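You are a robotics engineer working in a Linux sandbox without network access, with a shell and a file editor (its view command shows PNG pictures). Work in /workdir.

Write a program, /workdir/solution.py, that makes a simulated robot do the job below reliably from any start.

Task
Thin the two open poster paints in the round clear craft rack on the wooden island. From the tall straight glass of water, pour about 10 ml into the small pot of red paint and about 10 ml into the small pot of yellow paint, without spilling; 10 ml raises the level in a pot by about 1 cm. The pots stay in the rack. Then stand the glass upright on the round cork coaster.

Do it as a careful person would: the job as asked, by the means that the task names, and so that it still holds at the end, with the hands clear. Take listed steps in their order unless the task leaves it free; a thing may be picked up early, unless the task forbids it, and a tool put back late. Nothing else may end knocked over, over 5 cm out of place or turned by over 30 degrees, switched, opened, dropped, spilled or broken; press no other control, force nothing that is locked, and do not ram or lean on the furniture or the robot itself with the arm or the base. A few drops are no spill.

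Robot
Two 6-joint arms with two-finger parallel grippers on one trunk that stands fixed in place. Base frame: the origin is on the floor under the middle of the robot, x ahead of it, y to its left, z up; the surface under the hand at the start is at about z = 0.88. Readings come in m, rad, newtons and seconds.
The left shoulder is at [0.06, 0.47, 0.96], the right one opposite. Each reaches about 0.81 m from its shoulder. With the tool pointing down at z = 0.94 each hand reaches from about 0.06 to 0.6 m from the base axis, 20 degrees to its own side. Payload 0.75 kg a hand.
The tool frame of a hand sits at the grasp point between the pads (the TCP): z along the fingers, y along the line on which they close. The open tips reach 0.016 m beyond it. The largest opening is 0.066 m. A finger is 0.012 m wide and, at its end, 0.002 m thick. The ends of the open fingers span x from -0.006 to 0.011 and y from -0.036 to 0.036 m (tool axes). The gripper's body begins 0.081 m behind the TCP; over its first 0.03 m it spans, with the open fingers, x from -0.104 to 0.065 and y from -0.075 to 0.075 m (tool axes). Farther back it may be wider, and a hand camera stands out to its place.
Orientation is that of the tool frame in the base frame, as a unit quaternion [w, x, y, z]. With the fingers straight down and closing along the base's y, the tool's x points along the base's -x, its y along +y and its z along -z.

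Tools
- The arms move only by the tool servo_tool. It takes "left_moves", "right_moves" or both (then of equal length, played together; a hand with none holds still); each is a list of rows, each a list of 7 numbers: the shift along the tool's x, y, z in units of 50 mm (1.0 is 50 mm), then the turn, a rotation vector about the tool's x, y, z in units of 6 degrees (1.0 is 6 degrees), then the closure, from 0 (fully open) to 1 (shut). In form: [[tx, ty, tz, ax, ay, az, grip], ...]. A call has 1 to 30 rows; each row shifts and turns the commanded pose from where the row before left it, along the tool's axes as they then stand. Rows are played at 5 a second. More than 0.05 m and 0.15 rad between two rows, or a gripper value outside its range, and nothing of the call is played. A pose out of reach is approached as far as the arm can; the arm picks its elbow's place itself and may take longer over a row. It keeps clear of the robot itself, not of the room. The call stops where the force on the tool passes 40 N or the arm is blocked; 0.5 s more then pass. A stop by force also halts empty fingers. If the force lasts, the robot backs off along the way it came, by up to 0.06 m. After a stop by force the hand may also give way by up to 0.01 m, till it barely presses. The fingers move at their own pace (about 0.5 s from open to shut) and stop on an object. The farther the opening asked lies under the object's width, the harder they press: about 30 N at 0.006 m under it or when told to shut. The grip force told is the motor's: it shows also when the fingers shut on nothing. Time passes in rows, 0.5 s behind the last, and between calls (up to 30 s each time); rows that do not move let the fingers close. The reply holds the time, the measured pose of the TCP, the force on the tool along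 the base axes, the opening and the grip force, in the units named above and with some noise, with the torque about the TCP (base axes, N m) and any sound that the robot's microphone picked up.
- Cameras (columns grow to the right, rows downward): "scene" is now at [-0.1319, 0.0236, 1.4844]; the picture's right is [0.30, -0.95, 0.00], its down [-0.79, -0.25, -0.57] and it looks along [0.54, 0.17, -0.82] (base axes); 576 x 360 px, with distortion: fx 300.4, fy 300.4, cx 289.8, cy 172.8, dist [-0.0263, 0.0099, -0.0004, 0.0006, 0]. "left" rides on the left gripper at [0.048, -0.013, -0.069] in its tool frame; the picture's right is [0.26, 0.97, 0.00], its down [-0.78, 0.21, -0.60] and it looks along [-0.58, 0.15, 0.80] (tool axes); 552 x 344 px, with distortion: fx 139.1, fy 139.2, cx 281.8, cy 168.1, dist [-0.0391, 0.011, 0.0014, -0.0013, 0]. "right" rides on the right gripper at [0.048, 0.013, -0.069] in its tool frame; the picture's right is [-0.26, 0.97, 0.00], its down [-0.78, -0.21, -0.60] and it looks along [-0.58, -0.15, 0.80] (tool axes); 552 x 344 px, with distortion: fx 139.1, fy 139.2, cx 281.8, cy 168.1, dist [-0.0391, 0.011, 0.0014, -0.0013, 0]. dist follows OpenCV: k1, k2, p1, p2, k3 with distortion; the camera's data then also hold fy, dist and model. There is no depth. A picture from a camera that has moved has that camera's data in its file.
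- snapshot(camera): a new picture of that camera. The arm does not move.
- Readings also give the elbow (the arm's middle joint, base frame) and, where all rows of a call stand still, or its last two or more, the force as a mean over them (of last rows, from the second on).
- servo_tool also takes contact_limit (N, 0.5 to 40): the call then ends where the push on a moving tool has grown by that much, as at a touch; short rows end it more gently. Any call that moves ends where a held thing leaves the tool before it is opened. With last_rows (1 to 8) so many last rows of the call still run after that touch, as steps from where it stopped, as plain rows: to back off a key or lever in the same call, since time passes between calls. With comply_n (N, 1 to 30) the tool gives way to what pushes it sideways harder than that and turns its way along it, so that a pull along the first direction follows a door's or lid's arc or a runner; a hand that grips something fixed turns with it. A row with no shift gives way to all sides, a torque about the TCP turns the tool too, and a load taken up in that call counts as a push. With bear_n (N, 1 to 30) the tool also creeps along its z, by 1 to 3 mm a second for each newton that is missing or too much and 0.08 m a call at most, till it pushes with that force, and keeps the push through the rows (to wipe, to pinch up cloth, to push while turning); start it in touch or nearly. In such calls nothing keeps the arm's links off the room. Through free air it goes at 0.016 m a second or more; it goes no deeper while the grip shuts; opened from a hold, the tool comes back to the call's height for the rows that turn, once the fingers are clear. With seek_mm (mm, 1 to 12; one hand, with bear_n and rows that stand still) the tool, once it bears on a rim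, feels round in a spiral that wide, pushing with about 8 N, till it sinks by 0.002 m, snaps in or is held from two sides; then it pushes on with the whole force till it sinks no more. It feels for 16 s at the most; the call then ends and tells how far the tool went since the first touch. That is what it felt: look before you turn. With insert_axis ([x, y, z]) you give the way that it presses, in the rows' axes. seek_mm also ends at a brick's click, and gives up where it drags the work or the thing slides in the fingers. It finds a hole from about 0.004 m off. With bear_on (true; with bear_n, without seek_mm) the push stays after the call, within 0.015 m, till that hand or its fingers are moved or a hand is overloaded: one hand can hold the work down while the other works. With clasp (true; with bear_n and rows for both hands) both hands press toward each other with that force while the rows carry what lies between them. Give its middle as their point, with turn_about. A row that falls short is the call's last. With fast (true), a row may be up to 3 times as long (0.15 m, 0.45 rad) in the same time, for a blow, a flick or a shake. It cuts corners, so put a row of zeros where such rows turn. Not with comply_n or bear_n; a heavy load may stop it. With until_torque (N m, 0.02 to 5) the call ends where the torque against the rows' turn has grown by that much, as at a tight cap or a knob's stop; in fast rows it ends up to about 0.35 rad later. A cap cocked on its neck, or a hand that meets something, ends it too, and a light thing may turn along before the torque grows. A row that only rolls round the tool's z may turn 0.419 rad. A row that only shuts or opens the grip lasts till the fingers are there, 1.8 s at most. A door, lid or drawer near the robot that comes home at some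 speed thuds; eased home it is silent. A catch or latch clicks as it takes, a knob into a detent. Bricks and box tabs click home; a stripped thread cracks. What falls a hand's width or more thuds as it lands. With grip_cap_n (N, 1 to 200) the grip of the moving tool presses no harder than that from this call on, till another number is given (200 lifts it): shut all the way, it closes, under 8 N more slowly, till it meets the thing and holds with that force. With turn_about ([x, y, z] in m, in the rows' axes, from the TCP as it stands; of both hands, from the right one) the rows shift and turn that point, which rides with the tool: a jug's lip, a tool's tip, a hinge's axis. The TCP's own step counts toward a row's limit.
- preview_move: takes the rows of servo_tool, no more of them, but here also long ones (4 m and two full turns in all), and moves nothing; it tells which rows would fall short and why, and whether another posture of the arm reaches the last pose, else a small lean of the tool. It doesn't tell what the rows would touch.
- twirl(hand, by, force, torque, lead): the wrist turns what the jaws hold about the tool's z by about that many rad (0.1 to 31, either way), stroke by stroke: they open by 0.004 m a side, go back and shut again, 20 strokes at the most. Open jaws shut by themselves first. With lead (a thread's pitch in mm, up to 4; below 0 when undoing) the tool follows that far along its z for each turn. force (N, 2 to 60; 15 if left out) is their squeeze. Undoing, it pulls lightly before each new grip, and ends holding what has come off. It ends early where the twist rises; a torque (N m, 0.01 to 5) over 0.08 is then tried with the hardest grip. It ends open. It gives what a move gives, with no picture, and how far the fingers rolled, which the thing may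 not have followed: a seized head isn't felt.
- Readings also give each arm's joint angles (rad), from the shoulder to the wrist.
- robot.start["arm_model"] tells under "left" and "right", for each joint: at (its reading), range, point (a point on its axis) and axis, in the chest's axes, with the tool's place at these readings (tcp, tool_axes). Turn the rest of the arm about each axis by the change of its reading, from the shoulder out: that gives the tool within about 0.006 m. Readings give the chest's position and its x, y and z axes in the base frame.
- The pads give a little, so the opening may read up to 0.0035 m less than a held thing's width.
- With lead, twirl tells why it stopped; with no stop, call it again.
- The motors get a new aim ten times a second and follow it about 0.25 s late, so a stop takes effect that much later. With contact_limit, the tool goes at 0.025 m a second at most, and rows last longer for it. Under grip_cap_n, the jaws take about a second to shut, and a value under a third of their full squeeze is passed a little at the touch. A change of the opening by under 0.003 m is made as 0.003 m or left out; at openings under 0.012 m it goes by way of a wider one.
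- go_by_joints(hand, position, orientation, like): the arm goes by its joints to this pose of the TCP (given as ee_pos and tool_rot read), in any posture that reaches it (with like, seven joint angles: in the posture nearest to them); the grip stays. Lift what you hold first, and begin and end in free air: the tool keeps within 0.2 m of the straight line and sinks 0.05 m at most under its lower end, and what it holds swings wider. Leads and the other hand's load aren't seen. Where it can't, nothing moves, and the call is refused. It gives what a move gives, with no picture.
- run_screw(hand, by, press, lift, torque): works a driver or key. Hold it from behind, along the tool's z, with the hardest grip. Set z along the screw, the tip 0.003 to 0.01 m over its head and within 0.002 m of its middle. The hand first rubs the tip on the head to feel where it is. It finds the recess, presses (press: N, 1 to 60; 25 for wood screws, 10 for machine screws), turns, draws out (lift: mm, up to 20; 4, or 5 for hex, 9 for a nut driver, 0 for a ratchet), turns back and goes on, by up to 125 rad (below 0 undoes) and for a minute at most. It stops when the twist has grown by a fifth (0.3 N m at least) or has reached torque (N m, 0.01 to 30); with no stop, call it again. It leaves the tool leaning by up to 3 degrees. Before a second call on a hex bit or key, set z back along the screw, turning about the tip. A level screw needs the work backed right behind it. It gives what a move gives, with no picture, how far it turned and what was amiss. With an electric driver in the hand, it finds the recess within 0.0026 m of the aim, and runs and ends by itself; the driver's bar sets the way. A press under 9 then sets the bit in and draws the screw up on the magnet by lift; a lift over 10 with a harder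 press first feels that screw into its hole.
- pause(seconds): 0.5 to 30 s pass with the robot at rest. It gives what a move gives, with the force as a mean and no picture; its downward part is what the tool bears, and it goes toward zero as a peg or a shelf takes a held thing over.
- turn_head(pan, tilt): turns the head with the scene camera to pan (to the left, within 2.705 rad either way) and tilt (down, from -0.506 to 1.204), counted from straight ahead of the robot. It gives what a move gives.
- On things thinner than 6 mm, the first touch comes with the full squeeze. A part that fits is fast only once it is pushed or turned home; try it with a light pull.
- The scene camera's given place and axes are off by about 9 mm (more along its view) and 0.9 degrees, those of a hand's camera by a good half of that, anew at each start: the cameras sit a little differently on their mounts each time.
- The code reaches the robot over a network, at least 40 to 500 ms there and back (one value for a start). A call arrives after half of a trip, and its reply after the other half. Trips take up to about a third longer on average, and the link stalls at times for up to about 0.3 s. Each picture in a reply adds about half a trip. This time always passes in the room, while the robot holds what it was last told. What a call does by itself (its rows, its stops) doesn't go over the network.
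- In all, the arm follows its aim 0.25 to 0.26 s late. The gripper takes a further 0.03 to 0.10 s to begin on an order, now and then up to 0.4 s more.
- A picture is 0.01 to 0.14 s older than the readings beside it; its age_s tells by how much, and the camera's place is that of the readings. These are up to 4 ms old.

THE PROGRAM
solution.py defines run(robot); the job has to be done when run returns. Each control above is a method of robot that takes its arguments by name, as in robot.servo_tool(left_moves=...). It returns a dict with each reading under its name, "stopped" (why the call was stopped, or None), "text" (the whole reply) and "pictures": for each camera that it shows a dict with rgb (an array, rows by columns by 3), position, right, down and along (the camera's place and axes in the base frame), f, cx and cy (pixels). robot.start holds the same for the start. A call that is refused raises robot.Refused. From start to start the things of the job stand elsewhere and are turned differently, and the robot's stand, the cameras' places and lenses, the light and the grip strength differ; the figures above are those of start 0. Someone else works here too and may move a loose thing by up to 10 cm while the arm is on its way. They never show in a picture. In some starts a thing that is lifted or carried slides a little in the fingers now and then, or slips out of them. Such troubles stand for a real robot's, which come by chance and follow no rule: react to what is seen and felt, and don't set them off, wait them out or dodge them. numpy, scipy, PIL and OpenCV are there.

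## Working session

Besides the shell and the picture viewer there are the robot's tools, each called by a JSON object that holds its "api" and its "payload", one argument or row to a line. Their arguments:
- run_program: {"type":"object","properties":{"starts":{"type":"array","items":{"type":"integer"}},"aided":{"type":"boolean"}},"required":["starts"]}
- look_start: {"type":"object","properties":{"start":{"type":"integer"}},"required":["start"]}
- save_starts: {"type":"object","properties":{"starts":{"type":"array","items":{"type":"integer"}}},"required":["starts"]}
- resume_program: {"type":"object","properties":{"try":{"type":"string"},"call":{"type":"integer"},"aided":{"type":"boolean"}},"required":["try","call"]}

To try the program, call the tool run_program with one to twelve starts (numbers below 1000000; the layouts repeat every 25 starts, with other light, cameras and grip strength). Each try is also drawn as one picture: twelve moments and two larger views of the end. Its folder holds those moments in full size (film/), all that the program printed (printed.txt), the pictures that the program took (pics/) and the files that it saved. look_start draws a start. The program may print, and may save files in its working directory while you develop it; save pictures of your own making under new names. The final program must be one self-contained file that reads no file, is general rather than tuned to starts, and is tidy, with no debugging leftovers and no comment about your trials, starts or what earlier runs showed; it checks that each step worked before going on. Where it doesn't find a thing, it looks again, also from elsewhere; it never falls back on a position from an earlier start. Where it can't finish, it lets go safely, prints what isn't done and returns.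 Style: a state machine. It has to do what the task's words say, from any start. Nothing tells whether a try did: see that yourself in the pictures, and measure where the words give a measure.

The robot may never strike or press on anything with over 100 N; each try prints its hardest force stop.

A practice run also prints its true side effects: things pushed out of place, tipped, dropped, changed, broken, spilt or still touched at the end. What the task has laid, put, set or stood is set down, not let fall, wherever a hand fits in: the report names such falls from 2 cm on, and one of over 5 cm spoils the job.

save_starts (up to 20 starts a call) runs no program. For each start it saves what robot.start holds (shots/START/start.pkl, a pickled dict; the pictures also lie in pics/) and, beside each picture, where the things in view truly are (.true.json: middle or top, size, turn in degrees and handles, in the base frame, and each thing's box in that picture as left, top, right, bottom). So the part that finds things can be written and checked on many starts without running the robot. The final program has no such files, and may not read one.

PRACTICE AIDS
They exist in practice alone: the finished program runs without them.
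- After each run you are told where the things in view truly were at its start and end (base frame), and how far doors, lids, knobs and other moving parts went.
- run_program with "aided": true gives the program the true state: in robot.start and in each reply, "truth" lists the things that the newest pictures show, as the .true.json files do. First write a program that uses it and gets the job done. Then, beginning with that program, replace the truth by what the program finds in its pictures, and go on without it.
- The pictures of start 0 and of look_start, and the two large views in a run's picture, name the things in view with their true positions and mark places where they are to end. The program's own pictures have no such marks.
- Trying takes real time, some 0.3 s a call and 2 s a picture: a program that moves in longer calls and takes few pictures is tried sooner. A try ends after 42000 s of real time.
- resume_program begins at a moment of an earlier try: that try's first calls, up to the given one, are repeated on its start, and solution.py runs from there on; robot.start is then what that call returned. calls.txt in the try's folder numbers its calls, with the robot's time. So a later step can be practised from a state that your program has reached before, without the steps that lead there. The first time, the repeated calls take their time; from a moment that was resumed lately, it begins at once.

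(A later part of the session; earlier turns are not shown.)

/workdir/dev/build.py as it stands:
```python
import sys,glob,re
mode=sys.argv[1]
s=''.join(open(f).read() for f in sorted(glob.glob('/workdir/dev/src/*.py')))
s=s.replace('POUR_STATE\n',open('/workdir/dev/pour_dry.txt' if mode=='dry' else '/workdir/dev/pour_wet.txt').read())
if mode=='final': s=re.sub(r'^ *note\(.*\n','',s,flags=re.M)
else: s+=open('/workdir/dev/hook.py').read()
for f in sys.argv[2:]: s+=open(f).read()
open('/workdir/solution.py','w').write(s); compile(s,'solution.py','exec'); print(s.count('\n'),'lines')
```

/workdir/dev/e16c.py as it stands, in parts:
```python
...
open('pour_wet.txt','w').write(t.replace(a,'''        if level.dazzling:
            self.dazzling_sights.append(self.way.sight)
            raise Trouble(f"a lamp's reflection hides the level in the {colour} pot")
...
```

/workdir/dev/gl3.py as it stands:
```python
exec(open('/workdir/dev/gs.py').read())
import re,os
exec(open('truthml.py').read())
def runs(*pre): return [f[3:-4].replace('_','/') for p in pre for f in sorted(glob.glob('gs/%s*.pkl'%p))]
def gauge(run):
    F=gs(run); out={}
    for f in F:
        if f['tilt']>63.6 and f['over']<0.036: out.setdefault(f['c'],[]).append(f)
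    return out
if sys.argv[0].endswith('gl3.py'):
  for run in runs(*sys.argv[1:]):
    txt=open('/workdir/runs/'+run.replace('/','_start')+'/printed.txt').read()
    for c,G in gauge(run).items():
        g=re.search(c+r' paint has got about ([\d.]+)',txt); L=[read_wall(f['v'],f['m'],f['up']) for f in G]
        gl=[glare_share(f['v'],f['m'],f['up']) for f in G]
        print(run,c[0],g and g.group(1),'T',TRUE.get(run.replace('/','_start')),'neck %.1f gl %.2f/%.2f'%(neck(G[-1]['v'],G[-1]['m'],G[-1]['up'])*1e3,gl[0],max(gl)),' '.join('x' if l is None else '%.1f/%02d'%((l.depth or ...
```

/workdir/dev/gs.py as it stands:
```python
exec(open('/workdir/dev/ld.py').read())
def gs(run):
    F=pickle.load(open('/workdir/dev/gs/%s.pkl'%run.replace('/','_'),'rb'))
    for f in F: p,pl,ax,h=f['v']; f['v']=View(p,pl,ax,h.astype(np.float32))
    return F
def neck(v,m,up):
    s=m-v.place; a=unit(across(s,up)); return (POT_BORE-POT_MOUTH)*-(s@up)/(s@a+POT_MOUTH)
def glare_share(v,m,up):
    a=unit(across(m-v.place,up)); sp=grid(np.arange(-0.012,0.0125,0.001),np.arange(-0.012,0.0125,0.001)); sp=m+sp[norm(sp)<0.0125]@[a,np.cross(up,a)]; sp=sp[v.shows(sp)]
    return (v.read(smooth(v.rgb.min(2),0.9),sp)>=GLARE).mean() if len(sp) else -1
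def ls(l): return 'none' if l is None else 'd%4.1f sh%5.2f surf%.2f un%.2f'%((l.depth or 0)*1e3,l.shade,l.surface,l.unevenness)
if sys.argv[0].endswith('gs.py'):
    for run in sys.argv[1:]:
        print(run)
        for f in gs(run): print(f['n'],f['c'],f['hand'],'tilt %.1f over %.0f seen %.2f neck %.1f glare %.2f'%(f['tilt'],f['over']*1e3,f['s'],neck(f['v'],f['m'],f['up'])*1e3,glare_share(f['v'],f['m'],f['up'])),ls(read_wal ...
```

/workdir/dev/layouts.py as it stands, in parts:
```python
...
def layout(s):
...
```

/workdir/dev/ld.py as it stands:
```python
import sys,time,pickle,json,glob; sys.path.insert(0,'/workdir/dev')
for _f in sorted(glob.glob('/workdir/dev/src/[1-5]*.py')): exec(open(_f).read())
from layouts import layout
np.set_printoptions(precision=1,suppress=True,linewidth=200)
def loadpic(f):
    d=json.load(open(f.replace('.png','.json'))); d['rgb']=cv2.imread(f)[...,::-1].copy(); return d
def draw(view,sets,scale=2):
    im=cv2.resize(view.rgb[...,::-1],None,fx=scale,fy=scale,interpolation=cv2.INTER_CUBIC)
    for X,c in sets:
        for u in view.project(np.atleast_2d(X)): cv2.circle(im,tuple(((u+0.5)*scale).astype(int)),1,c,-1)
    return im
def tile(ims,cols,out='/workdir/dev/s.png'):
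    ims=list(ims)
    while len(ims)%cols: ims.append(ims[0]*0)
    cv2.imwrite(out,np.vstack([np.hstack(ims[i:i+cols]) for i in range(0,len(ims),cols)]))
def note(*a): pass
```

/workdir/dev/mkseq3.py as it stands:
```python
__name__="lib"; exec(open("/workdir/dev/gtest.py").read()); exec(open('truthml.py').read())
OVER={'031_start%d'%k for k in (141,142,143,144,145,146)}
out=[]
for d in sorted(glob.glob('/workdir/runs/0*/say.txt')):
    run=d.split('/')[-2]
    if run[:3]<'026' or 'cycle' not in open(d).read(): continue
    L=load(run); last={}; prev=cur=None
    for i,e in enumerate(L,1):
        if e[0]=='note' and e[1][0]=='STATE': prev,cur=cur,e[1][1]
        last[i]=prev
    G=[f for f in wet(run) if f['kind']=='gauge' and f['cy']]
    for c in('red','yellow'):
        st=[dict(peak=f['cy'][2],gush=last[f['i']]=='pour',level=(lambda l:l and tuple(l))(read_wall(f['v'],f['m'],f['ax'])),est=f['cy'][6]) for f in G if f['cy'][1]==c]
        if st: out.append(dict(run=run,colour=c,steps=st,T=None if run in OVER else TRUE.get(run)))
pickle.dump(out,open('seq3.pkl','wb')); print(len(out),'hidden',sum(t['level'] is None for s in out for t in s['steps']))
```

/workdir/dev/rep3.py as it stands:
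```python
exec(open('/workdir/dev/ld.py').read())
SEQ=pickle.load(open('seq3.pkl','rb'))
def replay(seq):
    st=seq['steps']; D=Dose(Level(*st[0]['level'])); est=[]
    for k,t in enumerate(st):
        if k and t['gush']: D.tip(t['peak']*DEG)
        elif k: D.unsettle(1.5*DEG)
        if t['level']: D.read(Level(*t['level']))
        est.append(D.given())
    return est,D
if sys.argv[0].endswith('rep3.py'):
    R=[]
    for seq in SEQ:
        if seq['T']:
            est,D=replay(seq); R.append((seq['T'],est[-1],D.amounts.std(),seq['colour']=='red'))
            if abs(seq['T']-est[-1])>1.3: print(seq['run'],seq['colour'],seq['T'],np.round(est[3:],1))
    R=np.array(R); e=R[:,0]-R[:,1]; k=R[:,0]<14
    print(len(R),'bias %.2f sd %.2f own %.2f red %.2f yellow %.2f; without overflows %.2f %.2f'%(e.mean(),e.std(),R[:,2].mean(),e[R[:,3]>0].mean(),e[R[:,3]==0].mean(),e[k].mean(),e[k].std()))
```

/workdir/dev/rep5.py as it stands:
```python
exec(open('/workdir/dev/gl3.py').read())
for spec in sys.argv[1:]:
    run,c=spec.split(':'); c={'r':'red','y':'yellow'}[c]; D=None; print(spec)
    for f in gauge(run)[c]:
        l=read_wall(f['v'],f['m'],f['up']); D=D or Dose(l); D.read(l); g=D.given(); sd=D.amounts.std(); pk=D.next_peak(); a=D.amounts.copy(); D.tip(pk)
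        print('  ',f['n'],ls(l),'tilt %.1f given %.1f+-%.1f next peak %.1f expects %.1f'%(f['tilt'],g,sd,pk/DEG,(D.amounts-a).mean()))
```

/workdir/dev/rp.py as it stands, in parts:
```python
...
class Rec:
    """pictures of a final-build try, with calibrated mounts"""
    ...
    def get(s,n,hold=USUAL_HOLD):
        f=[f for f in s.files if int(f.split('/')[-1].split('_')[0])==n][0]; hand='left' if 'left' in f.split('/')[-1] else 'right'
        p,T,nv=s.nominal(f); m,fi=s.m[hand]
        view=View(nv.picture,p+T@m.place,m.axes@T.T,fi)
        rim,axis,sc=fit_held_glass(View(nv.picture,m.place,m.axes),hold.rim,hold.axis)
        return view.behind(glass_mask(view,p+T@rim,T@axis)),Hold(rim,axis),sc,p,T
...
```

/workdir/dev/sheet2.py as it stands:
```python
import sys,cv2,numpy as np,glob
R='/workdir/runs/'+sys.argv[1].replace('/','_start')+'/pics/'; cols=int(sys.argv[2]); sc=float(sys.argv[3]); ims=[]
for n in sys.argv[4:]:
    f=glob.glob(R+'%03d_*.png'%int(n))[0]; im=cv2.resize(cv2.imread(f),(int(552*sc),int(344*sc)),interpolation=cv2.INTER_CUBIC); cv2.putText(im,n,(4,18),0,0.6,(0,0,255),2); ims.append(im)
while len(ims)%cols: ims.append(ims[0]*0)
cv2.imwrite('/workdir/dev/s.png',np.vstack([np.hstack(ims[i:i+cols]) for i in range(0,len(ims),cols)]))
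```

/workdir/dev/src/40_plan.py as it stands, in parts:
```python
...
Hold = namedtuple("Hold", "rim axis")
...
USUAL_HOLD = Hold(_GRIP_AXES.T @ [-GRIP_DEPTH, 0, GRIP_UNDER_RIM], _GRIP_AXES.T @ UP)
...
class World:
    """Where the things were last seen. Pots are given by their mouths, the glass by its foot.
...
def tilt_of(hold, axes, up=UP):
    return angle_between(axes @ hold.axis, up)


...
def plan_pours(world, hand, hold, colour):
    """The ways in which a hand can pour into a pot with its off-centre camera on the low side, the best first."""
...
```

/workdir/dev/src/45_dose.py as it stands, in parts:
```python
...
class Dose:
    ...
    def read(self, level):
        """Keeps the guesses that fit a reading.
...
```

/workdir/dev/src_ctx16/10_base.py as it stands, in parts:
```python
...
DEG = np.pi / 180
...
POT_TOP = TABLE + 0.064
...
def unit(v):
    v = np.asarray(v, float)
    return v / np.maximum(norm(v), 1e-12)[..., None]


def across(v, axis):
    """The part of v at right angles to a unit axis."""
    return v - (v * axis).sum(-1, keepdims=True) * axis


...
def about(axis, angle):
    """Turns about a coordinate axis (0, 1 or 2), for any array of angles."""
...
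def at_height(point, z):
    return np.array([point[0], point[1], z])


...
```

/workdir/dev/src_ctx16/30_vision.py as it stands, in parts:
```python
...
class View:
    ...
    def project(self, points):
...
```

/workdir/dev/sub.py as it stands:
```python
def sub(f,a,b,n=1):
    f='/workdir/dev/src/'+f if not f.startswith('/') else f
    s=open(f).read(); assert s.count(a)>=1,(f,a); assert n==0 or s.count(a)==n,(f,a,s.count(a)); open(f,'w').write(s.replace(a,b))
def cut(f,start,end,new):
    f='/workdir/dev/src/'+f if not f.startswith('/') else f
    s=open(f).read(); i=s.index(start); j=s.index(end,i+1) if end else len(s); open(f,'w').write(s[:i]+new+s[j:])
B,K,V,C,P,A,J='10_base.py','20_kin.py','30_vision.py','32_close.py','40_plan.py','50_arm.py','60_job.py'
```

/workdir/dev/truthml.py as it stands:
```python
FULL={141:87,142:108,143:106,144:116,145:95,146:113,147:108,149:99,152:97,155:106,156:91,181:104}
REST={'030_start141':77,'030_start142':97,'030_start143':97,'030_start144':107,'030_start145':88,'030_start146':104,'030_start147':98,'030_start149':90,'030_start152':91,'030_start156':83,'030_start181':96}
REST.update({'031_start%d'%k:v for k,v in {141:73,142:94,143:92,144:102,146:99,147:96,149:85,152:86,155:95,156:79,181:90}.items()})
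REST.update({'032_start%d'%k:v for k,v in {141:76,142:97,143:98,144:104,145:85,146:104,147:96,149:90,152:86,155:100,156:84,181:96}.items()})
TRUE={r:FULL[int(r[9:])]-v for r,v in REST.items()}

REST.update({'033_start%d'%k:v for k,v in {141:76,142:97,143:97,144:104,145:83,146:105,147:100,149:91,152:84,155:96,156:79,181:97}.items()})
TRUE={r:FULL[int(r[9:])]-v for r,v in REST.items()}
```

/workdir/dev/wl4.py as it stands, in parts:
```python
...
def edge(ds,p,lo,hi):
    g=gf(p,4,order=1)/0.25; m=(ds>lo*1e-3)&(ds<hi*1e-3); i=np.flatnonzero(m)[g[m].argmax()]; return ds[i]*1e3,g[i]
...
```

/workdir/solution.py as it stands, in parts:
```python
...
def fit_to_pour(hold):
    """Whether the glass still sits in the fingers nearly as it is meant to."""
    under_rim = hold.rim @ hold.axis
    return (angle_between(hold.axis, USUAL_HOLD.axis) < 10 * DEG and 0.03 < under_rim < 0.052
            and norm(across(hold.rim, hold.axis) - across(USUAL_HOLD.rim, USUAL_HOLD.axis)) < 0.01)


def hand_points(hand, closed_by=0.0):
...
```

```bash
cd /workdir/dev; cat > q5.py <<'E'
exec(open('/workdir/dev/rp.py').read())
r=Rec(sys.argv[1]); hold=USUAL_HOLD
for n in [int(f.split('/')[-1].split('_')[0]) for f in r.files]:
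    if int(sys.argv[2])<=n<=int(sys.argv[3]):
        v,h,sc,p,T=r.get(n,hold); hold=h if sc>0.3 else hold
        g=T@h.axis; print(n,'sc %.2f'%sc,'rim',h.rim*1e3,'under %.0f'%(h.rim@h.axis*1e3),'swing %.1f'%((np.arctan2(h.axis[2],h.axis[0])-np.arctan2(USUAL_HOLD.axis[2],USUAL_HOLD.axis[0]))/DEG),'tcp',p*1e3,'tilt %.0f az %.0f'%(tilt_of(h,T)/DEG,np.arctan2(g[1],g[0])/DEG),'pitch %.0f'%(np.arcsin(-T[2,2])/DEG))
E
python q5.py 039/227 124 204; python sheet2.py 039/227 3 0.9 137 139 142 144 147 149 151 154 157
```

```text
124 sc 0.55 rim [32.8  0.1  6.8] under 31 swing 0.2 tcp [ 452.3  -88.7 1013.9] tilt 4 az -65 pitch 8
126 sc 0.47 rim [ 36.2  -0.8 -10.5] under 38 swing -0.9 tcp [ 446.8  -70.3 1005.9] tilt 5 az -69 pitch 8
129 sc 0.53 rim [ 36.6   0.5 -12.2] under 38 swing 0.4 tcp [ 447.2  -69.  1006.3] tilt 4 az -49 pitch 8
131 sc 0.53 rim [ 36.6   0.7 -12.3] under 38 swing 0.3 tcp [ 445.6  -69.9 1020.6] tilt 4 az -32 pitch 9
133 sc 0.50 rim [ 33.6  -0.1 -17.7] under 37 swing -2.4 tcp [ 445.2  -70.5 1094.3] tilt 6 az -49 pitch 9
137 sc 0.57 rim [ 33.6  -0.1 -17.7] under 37 swing -3.1 tcp [ 350.6   81.9 1121.2] tilt 55 az 0 pitch 8
139 sc 0.61 rim [ 31.   -0.2 -20.6] under 36 swing -7.9 tcp [ 362.9  113.1 1053.5] tilt 61 az -4 pitch 12
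142 sc 0.63 rim [ 30.9  -0.3 -20.7] under 36 swing -7.9 tcp [ 361.2  103.9 1092.1] tilt 55 az -3 pitch 13
144 sc 0.60 rim [ 31.2  -0.9 -20.8] under 36 swing -7.6 tcp [ 350.8   97.  1116. ] tilt 54 az -5 pitch 13
147 sc 0.60 rim [ 31.5  -0.2 -20.1] under 36 swing -6.6 tcp [ 361.7  117.8 1066.3] tilt 63 az -5 pitch 14
149 sc 0.60 rim [ 31.3  -0.7 -20.7] under 36 swing -7.1 tcp [ 371.4  133.2 1026.5] tilt 61 az -6 pitch 14
151 sc 0.60 rim [ 31.4  -1.  -20.6] under 36 swing -7.1 tcp [ 375.1  135.7 1009.8] tilt 62 az -5 pitch 16
154 sc 0.57 rim [ 31.6  -0.5 -20.7] under 37 swing -6.8 tcp [ 375.1  135.7 1002.6] tilt 62 az -4 pitch 16
157 sc 0.59 rim [ 31.3  -0.8 -20.9] under 36 swing -7.2 tcp [ 374.5  135.7 1003.2] tilt 65 az -5 pitch 16
160 sc 0.59 rim [ 31.3  -0.7 -20.9] under 36 swing -7.1 tcp [ 374.4  135.5 1003.6] tilt 65 az -5 pitch 16
162 sc 0.58 rim [ 31.   -0.  -20.7] under 36 swing -8.0 tcp [ 374.5  135.4 1003.5] tilt 66 az -6 pitch 16
164 sc 0.58 rim [ 31.1  -0.6 -20.9] under 36 swing -7.7 tcp [ 374.9  135.1 1002. ] tilt 66 az -6 pitch 17
166 sc 0.57 rim [ 31.2  -0.8 -20.9] under 36 swing -7.5 tcp [ 374.1  135.7 1003.3] tilt 65 az -5 pitch 17
168 sc 0.57 rim [ 31.2  -0.8 -21. ] under 36 swing -7.4 tcp [ 373.9  135.  1002.7] tilt 65 az -5 pitch 17
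171 sc 0.59 rim [ 31.3  -0.7 -20.9] under 36 swing -7.1 tcp [ 373.6  134.9 1002.6] tilt 65 az -5 pitch 17
176 sc 0.61 rim [ 31.   -0.5 -20.9] under 36 swing -7.7 tcp [ 369.6  143.  1002.9] tilt 66 az -6 pitch 16
178 sc 0.58 rim [ 30.9  -1.1 -21.1] under 36 swing -8.6 tcp [ 369.6  142.8 1003. ] tilt 65 az -7 pitch 16
181 sc 0.59 rim [ 31.   -1.3 -20.8] under 36 swing -8.0 tcp [ 369.7  142.6 1002.3] tilt 65 az -6 pitch 17
183 sc 0.60 rim [ 31.   -1.3 -21.1] under 36 swing -8.6 tcp [ 369.   142.1 1000.5] tilt 65 az -6 pitch 17
185 sc 0.60 rim [ 31.   -0.4 -20.9] under 36 swing -7.7 tcp [ 369.4  142.5 1003.1] tilt 66 az -6 pitch 16
190 sc 0.61 rim [ 30.8  -0.5 -21. ] under 36 swing -8.6 tcp [ 353.7  106.4 1098.2] tilt 55 az -5 pitch 17
192 sc 0.61 rim [ 31.4  -0.7 -20.7] under 36 swing -7.0 tcp [ 348.3   92.6 1122.8] tilt 55 az -4 pitch 13
194 sc 0.61 rim [ 31.5  -0.4 -20.3] under 36 swing -6.7 tcp [ 354.7   58.8 1142.1] tilt 56 az -4 pitch 13
196 sc 0.63 rim [ 29.1  -0.7 -22.5] under 35 swing -10.6 tcp [ 349.5  120.7 1089.5] tilt 62 az -14 pitch 13
199 sc 0.61 rim [ 29.6  -0.2 -21.8] under 35 swing -9.4 tcp [ 345.8  115.3 1122.5] tilt 56 az -12 pitch 13
203 sc 0.63 rim [ 29.   -0.9 -22.4] under 35 swing -10.3 tcp [ 402.5   20.3 1111.5] tilt 1 az -108 pitch 22
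204 sc 0.63 rim [ 29.   -1.  -22.4] under 35 swing -10.2 tcp [ 402.5   20.2 1111.5] tilt 1 az -130 pitch 22
```

View /workdir/dev/s.png

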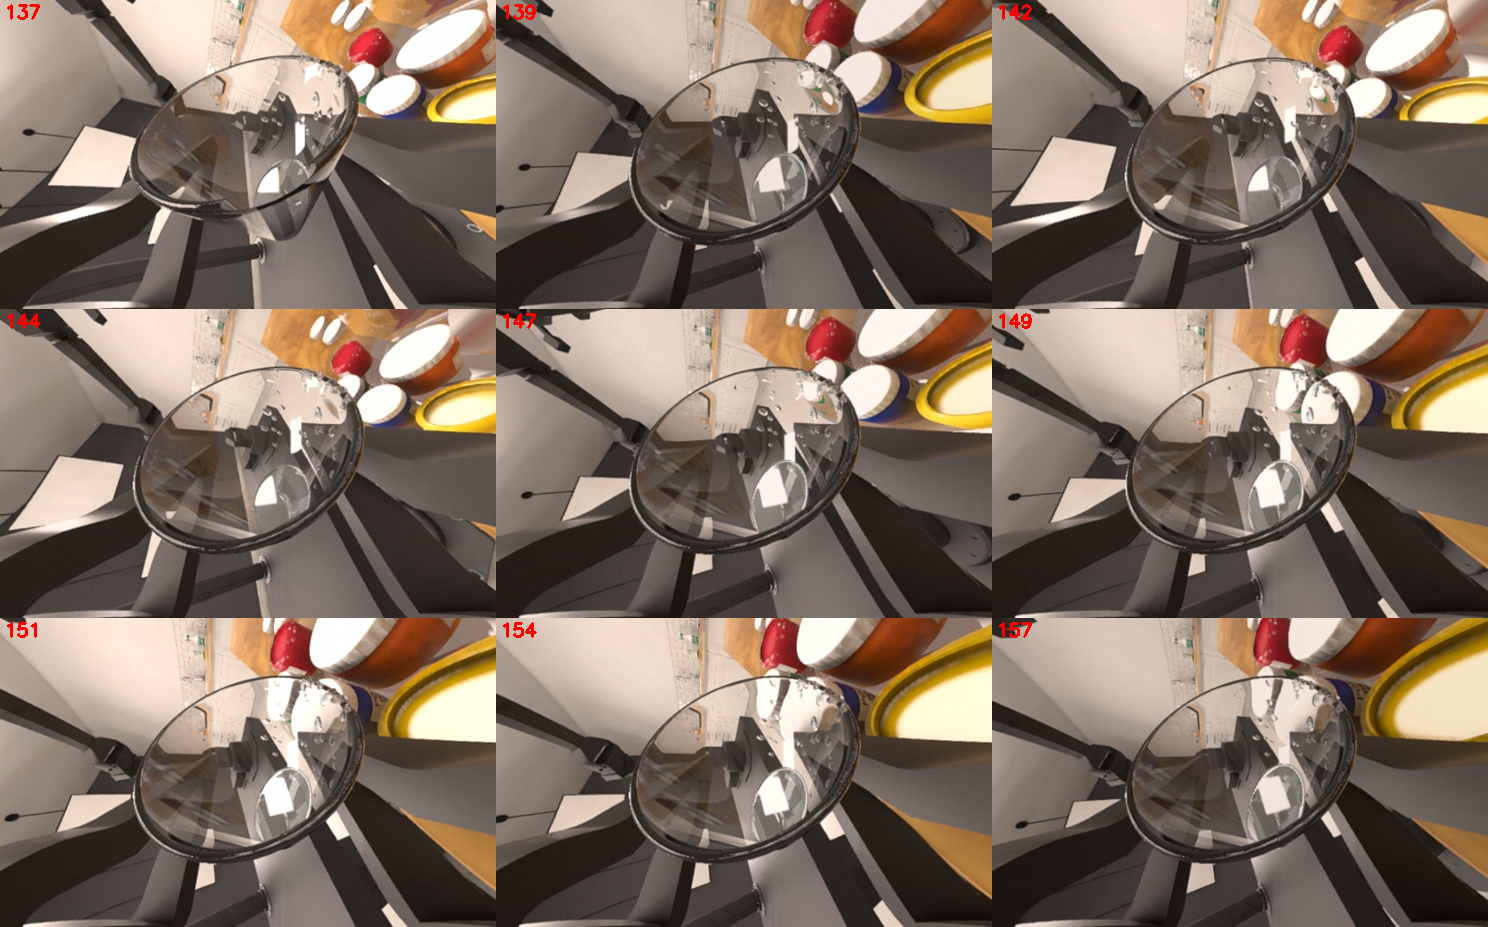

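```bash
cd /workdir/dev; git diff --stat 2>/dev/null | tail -1; diff -r src src_ctx16 | grep -c '^[<>]'; cat > q6.py <<'E'
exec(open('/workdir/dev/ld.py').read())
print(USUAL_HOLD.rim*1e3,USUAL_HOLD.axis)
def held(deep,swing,under=0.04):
    axis=about(1,swing*DEG)@USUAL_HOLD.axis
    return Hold(across(USUAL_HOLD.rim,USUAL_HOLD.axis)+[0,0,-deep*1e-3]+under*axis,axis)
for s,h,c in((2,'right','yellow'),(12,'right','yellow'),(2,'left','red'),(12,'right','red')):
    L=layout(s); w=World({k:at_height(L[k],POT_TOP) for k in('red','yellow')},0); print(s,h,c)
    for deep in(-6,0,3,6,9):
        o=[]
        for swing,under in((-8,0.04),(0,0.04),(4,0.04),(8,0.04),(0,0.032),(8,0.036),(0,0.05)):
            hd=held(deep,swing,under); P=plan_pours(w,h,hd,c)
            o.append('h%2d e%2d s%5.1f'%(P[0].height*1e3+.1,np.arcsin(-P[0].sight[2])/DEG,P[0].score*1e3) if P else '      -       ')
        print('  deep %2d'%deep,' | '.join(o))
print(held(6,8,0.036).rim*1e3)
E
python q6.py; grep -h "^way" ../runs/03[0-8]*/say.txt | awk '{print int($NF)}' | sort -n | uniq -c | tr '\n' ';'; grep -h "^way" ../runs/038_start212/say.txt | head -3
```

```text
55
[ 38.5   0.  -11.3] [ 1.   0.  -0.2]
2 right yellow
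  deep -6 h12 e40 s  8.6 | h15 e45 s  6.7 | h15 e47 s  6.0 | h15 e52 s  4.5 | h12 e50 s  5.0 | h12 e50 s  3.0 | h12 e43 s  8.6
  deep  0 h15 e43 s  6.9 | h15 e50 s  4.7 | h15 e52 s  4.5 | h18 e56 s  3.4 | h15 e53 s  2.5 | h15 e57 s  1.7 | h15 e44 s  8.0
  deep  3 h15 e45 s  5.6 | h15 e52 s  4.5 | h18 e55 s  3.7 | h18 e57 s  1.4 | h18 e55 s  1.1 | h18 e59 s  0.3 | h12 e49 s  7.7
  deep  6 h15 e49 s  4.7 | h18 e54 s  3.4 | h21 e57 s  1.8 | h18 e58 s -1.0 | h18 e57 s  0.5 | h18 e60 s -2.8 | h15 e49 s  7.2
  deep  9 h18 e51 s  4.1 | h21 e57 s  2.4 | h21 e59 s -0.5 | h21 e63 s -2.9 | h18 e58 s -2.2 | h18 e61 s -4.0 | h15 e53 s  6.3
12 right yellow
  deep -6 h12 e40 s  8.6 | h15 e45 s  7.4 | h15 e47 s  7.1 | h15 e52 s  6.1 | h12 e50 s  6.5 | h18 e50 s  4.9 | h12 e43 s  8.6
  deep  0 h15 e43 s  7.4 | h15 e50 s  6.1 | h15 e52 s  5.7 | h18 e56 s  5.5 | h15 e50 s  5.1 | h15 e57 s  4.3 | h15 e44 s  8.1
  deep  3 h15 e45 s  6.5 | h18 e53 s  5.6 | h18 e55 s  5.6 | h18 e59 s  3.8 | h18 e55 s  3.7 | h18 e59 s  3.4 | h12 e49 s  8.0
  deep  6 h18 e50 s  5.6 | h18 e54 s  5.1 | h21 e57 s  3.8 | h18 e61 s  2.1 | h18 e57 s  3.4 | h18 e60 s  0.6 | h15 e49 s  7.4
  deep  9 h18 e51 s  5.6 | h21 e57 s  4.0 | h18 e60 s  2.3 | h21 e63 s  0.8 | h18 e58 s  0.9 | h18 e61 s -0.1 | h12 e54 s  7.0
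2 left red
  deep -6 h15 e45 s  6.8 | h15 e51 s  6.1 | h15 e53 s  6.1 | h15 e55 s  6.1 | h15 e51 s  5.2 | h18 e53 s  5.2 | h12 e49 s  7.3
  deep  0 h18 e48 s  5.6 | h18 e54 s  4.9 | h18 e56 s  4.9 | h18 e58 s  4.4 | h15 e53 s  4.7 | h18 e58 s  4.2 | h12 e51 s  5.7
  deep  3 h18 e52 s  4.9 | h18 e55 s  4.8 | h18 e57 s  4.2 | h18 e59 s  3.1 | h18 e55 s  3.7 | h18 e59 s  3.5 | h18 e55 s  4.9
  deep  6 h21 e51 s  4.4 | h18 e57 s  3.7 | h21 e60 s  2.6 | h21 e62 s  1.9 | h18 e57 s  3.4 | h18 e60 s  1.6 | h18 e56 s  4.0
  deep  9 h21 e55 s  3.7 | h21 e59 s  2.9 | h21 e61 s  2.2 | h21 e63 s  1.0 | h18 e58 s  1.5 | h21 e62 s  0.5 | h21 e58 s  3.1
12 right red
  deep -6 h18 e40 s  6.9 | h18 e47 s  6.2 | h18 e49 s  6.2 | h18 e51 s  5.6 | h21 e48 s  3.6 | h18 e53 s  4.9 | h15 e41 s  8.1
  deep  0 h18 e45 s  6.2 | h18 e52 s  5.6 | h18 e54 s  5.6 | h18 e56 s  5.5 | h21 e50 s  3.0 | h18 e55 s  4.5 | h15 e47 s  7.4
  deep  3 h18 e49 s  5.6 | h18 e53 s  5.6 | h18 e55 s  5.1 | h18 e59 s  4.0 | h21 e54 s  2.6 | h18 e59 s  3.5 | h15 e48 s  7.3
  deep  6 h18 e50 s  5.6 | h18 e57 s  4.9 | h18 e59 s  3.8 | h18 e61 s  2.6 | h18 e57 s  2.4 | h18 e60 s  2.0 | h15 e52 s  6.8
  deep  9 h18 e54 s  4.9 | h21 e57 s  3.9 | h18 e60 s  2.2 | h21 e63 s  1.2 | h21 e56 s  2.0 | h21 e62 s  0.5 | h15 e53 s  6.2
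[ 33.2   0.  -21.2]
```

```bash
cd /workdir/dev; cat > q7.py <<'E'
import sys; sys.argv=['x']
exec(open('/workdir/dev/gl3.py').read()); exec(open('/workdir/dev/rp.py').read())
def one(run):
    r=Rec(run); out=[]
    for c,G in gauge(run).items():
        for f in (G[0],G[-1]):
            v,h,sc,p,T=r.get(f['n']); d=unit(f['m']-f['v'].place); u=f['v'].project(f['m'])
            out.append((round(h.rim[2]*1e3,1),run,c,f['n'],'x %.0f elev %.0f over %.0f seen %.2f u %.0f'%(h.rim[0]*1e3,np.arcsin(-d[2])/DEG,f['over']*1e3,f['s'],abs(u[0]-280))))
    return out
from multiprocessing import Pool
R=sorted(sum(Pool(2).map(one,runs('034','035','037','038','039')),[]))
for r in R[:24]: print(*r)
print(len(R),np.percentile([r[0] for r in R],[5,10,25,50,75,95]))
E
OMP_NUM_THREADS=1 python q7.py
```

```text
-22.9 038/147 red 104 x 35 elev 58 over 20 seen 0.65 u 111
-22.7 037/212 yellow 90 x 30 elev 65 over 28 seen 0.67 u 136
-22.7 037/212 yellow 106 x 29 elev 64 over 28 seen 0.58 u 135
-20.6 035/220 yellow 108 x 32 elev 60 over 16 seen 0.69 u 109
-20.5 035/212 yellow 149 x 35 elev 58 over 19 seen 0.25 u 119
-20.2 035/212 yellow 124 x 35 elev 58 over 18 seen 0.73 u 119
-20.2 039/227 yellow 154 x 32 elev 71 over 29 seen 0.46 u 201
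-20.1 037/216 red 107 x 33 elev 61 over 21 seen 0.66 u 110
-19.6 035/212 red 103 x 35 elev 63 over 16 seen 0.32 u 122
-19.6 037/216 red 116 x 34 elev 60 over 22 seen 0.38 u 110
-19.3 038/149 yellow 186 x 34 elev 55 over 16 seen 0.63 u 105
-19.2 035/212 red 68 x 35 elev 63 over 19 seen 0.62 u 120
-19.0 035/217 red 134 x 36 elev 63 over 29 seen 0.32 u 134
-19.0 038/147 yellow 193 x 35 elev 56 over 18 seen 0.70 u 106
-18.9 034/203 red 135 x 35 elev 48 over 18 seen 0.33 u 94
-18.9 038/149 red 165 x 34 elev 62 over 31 seen 0.34 u 121
-18.9 038/212 yellow 325 x 34 elev 58 over 16 seen 0.38 u 117
-18.8 035/214 yellow 187 x 41 elev 51 over 13 seen 0.57 u 106
-18.7 035/217 red 116 x 36 elev 63 over 24 seen 0.64 u 128
-18.6 038/149 red 53 x 36 elev 60 over 23 seen 0.62 u 115
-18.2 038/212 red 160 x 36 elev 61 over 18 seen 0.33 u 122
-18.2 039/234 yellow 175 x 36 elev 59 over 19 seen 0.38 u 122
-18.1 035/214 yellow 163 x 41 elev 51 over 11 seen 0.67 u 104
-17.9 039/234 red 143 x 36 elev 61 over 19 seen 0.36 u 125
160 [-19.6 -18.9 -14.8 -12.8 -11.1  -9. ]
```

```bash
cd /workdir/dev; cat > e16d.py <<'E'
exec(open('sub.py').read())
sub(P,'''    """Whether the glass still sits in the fingers nearly as it is meant to."""
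''','''    """Whether the glass still sits in the fingers nearly as it is meant to.

    With its rim drawn in towards the hand, the pot would show only steeply and at the picture's edge.
    """
''')
sub(P,'''across(USUAL_HOLD.rim, USUAL_HOLD.axis)) < 0.01)
''','''across(USUAL_HOLD.rim, USUAL_HOLD.axis)) < 0.01
            and (USUAL_HOLD.rim - hold.rim) @ [0.6, 0, 0.8] < 0.011)
''')
t=open('pour_wet.txt').read()
a='self.dazzling_sights.append(self.way.sight)'
assert a in t
open('pour_wet.txt','w').write(t.replace(a,'self.dazzling_sights.append(unit(self.mouth - view.place))'))
E
python e16d.py; python mkseq3.py; python rep3.py | tail -1; python rep5.py 039/232:r | tail -4; python build.py final; python lint.py; diff ../runs/039_start224/solution.py ../solution.py
```

```text
124 hidden 0
41 bias 0.30 sd 1.24 own 1.01 red 0.12 yellow 0.53; without overflows 0.21 1.19
   68 d 3.6 sh 0.07 surf5.57 un0.01 tilt 65.8 given 7.5+-0.8 next peak 80.1 expects 1.2
   71 d 3.5 sh 0.08 surf5.60 un0.02 tilt 65.5 given 8.0+-1.2 next peak 80.4 expects 1.1
   73 d 0.0 sh 0.02 surf5.57 un0.02 tilt 65.0 given 10.0+-1.8 next peak 80.4 expects 1.1
   76 d 0.0 sh 0.01 surf5.63 un0.02 tilt 65.2 given 12.7+-2.5 next peak 80.4 expects 1.2
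1768 lines
unused run
attr __doc__
attr __doc__
attr __doc__
attr __doc__
Counter()
[]
631c631
< GLARE = 110  # A lamp's reflection in the paint is at least this bright in all three colours.
---
> GLARE, DAZZLE = 110, 150  # How bright in all three colours a lamp's reflection is at its fringe and within it.
633,635c633,636
< Level = namedtuple("Level", "depth shade surface unevenness")
< Level.__doc__ = """What shows in a pot: how far under the mouth the dark band of the far wall ends, if it does,
< how much darker that wall is than the liquid's surface, and how light and how uneven the surface is."""
---
> Level = namedtuple("Level", "depth shade surface unevenness dazzling")
> Level.__doc__ = """What shows in a pot: how far under the mouth the dark band of the far wall ends, if there is one,
> how much darker that wall is than the liquid's surface, how light and how uneven the surface is,
> and whether a lamp's reflection covers too much of it to trust all that."""
652,653c653,654
<     free_of_glare = view.read(smooth(view.rgb.min(2), 0.9), spots) < GLARE
<     spots = spots[free_of_glare] if free_of_glare.mean() > 0.15 else spots
---
>     white = view.read(smooth(view.rgb.min(2), 0.9), spots)
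>     spots = spots[white < GLARE] if (white < GLARE).mean() > 0.15 else spots
657c658,660
<     return Level(ends[0] if len(ends) else None, surface - light[depths > 0.003].mean(), surface, surface - dim)
---
>     shade = surface - light[depths > 0.003].mean()
>     banded = len(ends) and (ends[0] > under_neck + 0.0005 or shade > 0.05)
>     return Level(ends[0] if banded else None, shade, surface, surface - dim, (white > DAZZLE).mean() > 0.35)
672,673c675,677
< Pour = namedtuple("Pour", "azimuth spin height flip hover score")
< Pour.__doc__ = "A way to pour: where the glass points, how it is spun on its axis, the lip's height over the pot."
---
> Pour = namedtuple("Pour", "azimuth spin height flip hover sight score")
> Pour.__doc__ = """A way to pour: where the glass points, how it is spun on its axis, the lip's height over the pot,
> the posture high above it, and the hand camera's line of sight into the pot."""
688c692,695
<     """Whether the glass still sits in the fingers nearly as it is meant to."""
---
>     """Whether the glass still sits in the fingers nearly as it is meant to.
> 
>     With its rim drawn in towards the hand, the pot would show only steeply and at the picture's edge.
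>     """
691c698,699
<             and norm(across(hold.rim, hold.axis) - across(USUAL_HOLD.rim, USUAL_HOLD.axis)) < 0.01)
---
>             and norm(across(hold.rim, hold.axis) - across(USUAL_HOLD.rim, USUAL_HOLD.axis)) < 0.01
>             and (USUAL_HOLD.rim - hold.rim) @ [0.6, 0, 0.8] < 0.011)
842a851,852
>     sight = unit(mouth - place - tilted(hold, axes, READY_TILT) @ camera_place(hand))
>     steepness = np.arcsin(-sight[:, 2])
844c854,855
<              - 0.3 * np.maximum(0.018 - shown, 0) - 0.1 * np.maximum(0.06 - spare, 0)
---
>              - 0.3 * np.maximum(0.018 - shown, 0) - 0.02 * np.maximum(steepness - 57 * DEG, 0)
>              - 0.1 * np.maximum(0.06 - spare, 0)
846,847c857,858
<     ways = [Pour(azimuth[i], spin[i], height[i], flip[i], hover, s)
<             for i, hover, s, r in zip(usable, q[4], score, room) if r > 0]
---
>     ways = [Pour(azimuth[i], spin[i], height[i], flip[i], *rest)
>             for i, r, *rest in zip(usable, room, q[4], sight, score) if r > 0]
923c934,935
< DOSE, MOST_DOSE, LEAST_PORTION, MOST_PORTION = 10.0, 11.0, 1.2, 3.0
---
> DOSE, MOST_DOSE, ENOUGH, ENOUGH_UNSEEN, TOO_MUCH = 10.0, 11.0, 8.8, 8.0, 13.5
> LEAST_PORTION, MOST_PORTION = 1.2, 3.0
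960c972
<         self.amounts = np.zeros(GUESSES)
---
>         self.amounts, self.level = np.zeros(GUESSES), dry
969c981,985
<         return self.given() > DOSE - LEAST_PORTION
---
>         """A level that has risen out of sight is near the brim, so less is risked then."""
>         return self.given() > (ENOUGH if self.level.depth else ENOUGH_UNSEEN)
> 
>     def right(self):
>         return self.enough() and self.given() < TOO_MUCH
989c1005
<         amounts, dry = self.amounts, self.dry
---
>         amounts, dry, self.level = self.amounts, self.dry, level
995c1011
<         clouded = edge_fit(level.depth, room - 0.2, 0.5, 1.9)
---
>         clouded = edge_fit(level.depth, room - 0.2, 0.5, 2.5)
1187c1203
<         self.tried, self.setbacks = [], Counter()
---
>         self.tried, self.dazzling_sights, self.setbacks = [], [], Counter()
1353a1370,1372
>         if level.dazzling:
>             self.dazzling_sights.append(unit(self.mouth - view.place))
>             raise Trouble(f"a lamp's reflection hides the level in the {colour} pot")
1436,1437c1455,1456
<         undone = [f"the {colour} paint has not got its 10 ml" for colour in ("red", "yellow")
<                   if colour not in self.doses or not self.doses[colour].enough()]
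---
>         undone = [f"the {colour} paint has not got about 10 ml" for colour in ("red", "yellow")
>                   if colour not in self.doses or not self.doses[colour].right()]
1526c1545,1546
<             return way.score - 0.001 * effort(arm.q, way.hover) - 0.002 * failures
---
>             dazzle = sum(max(20 * DEG - angle_between(way.sight, sight), 0) for sight in self.dazzling_sights)
>             return way.score - 0.001 * effort(arm.q, way.hover) - 0.002 * failures - 0.03 * dazzle
```

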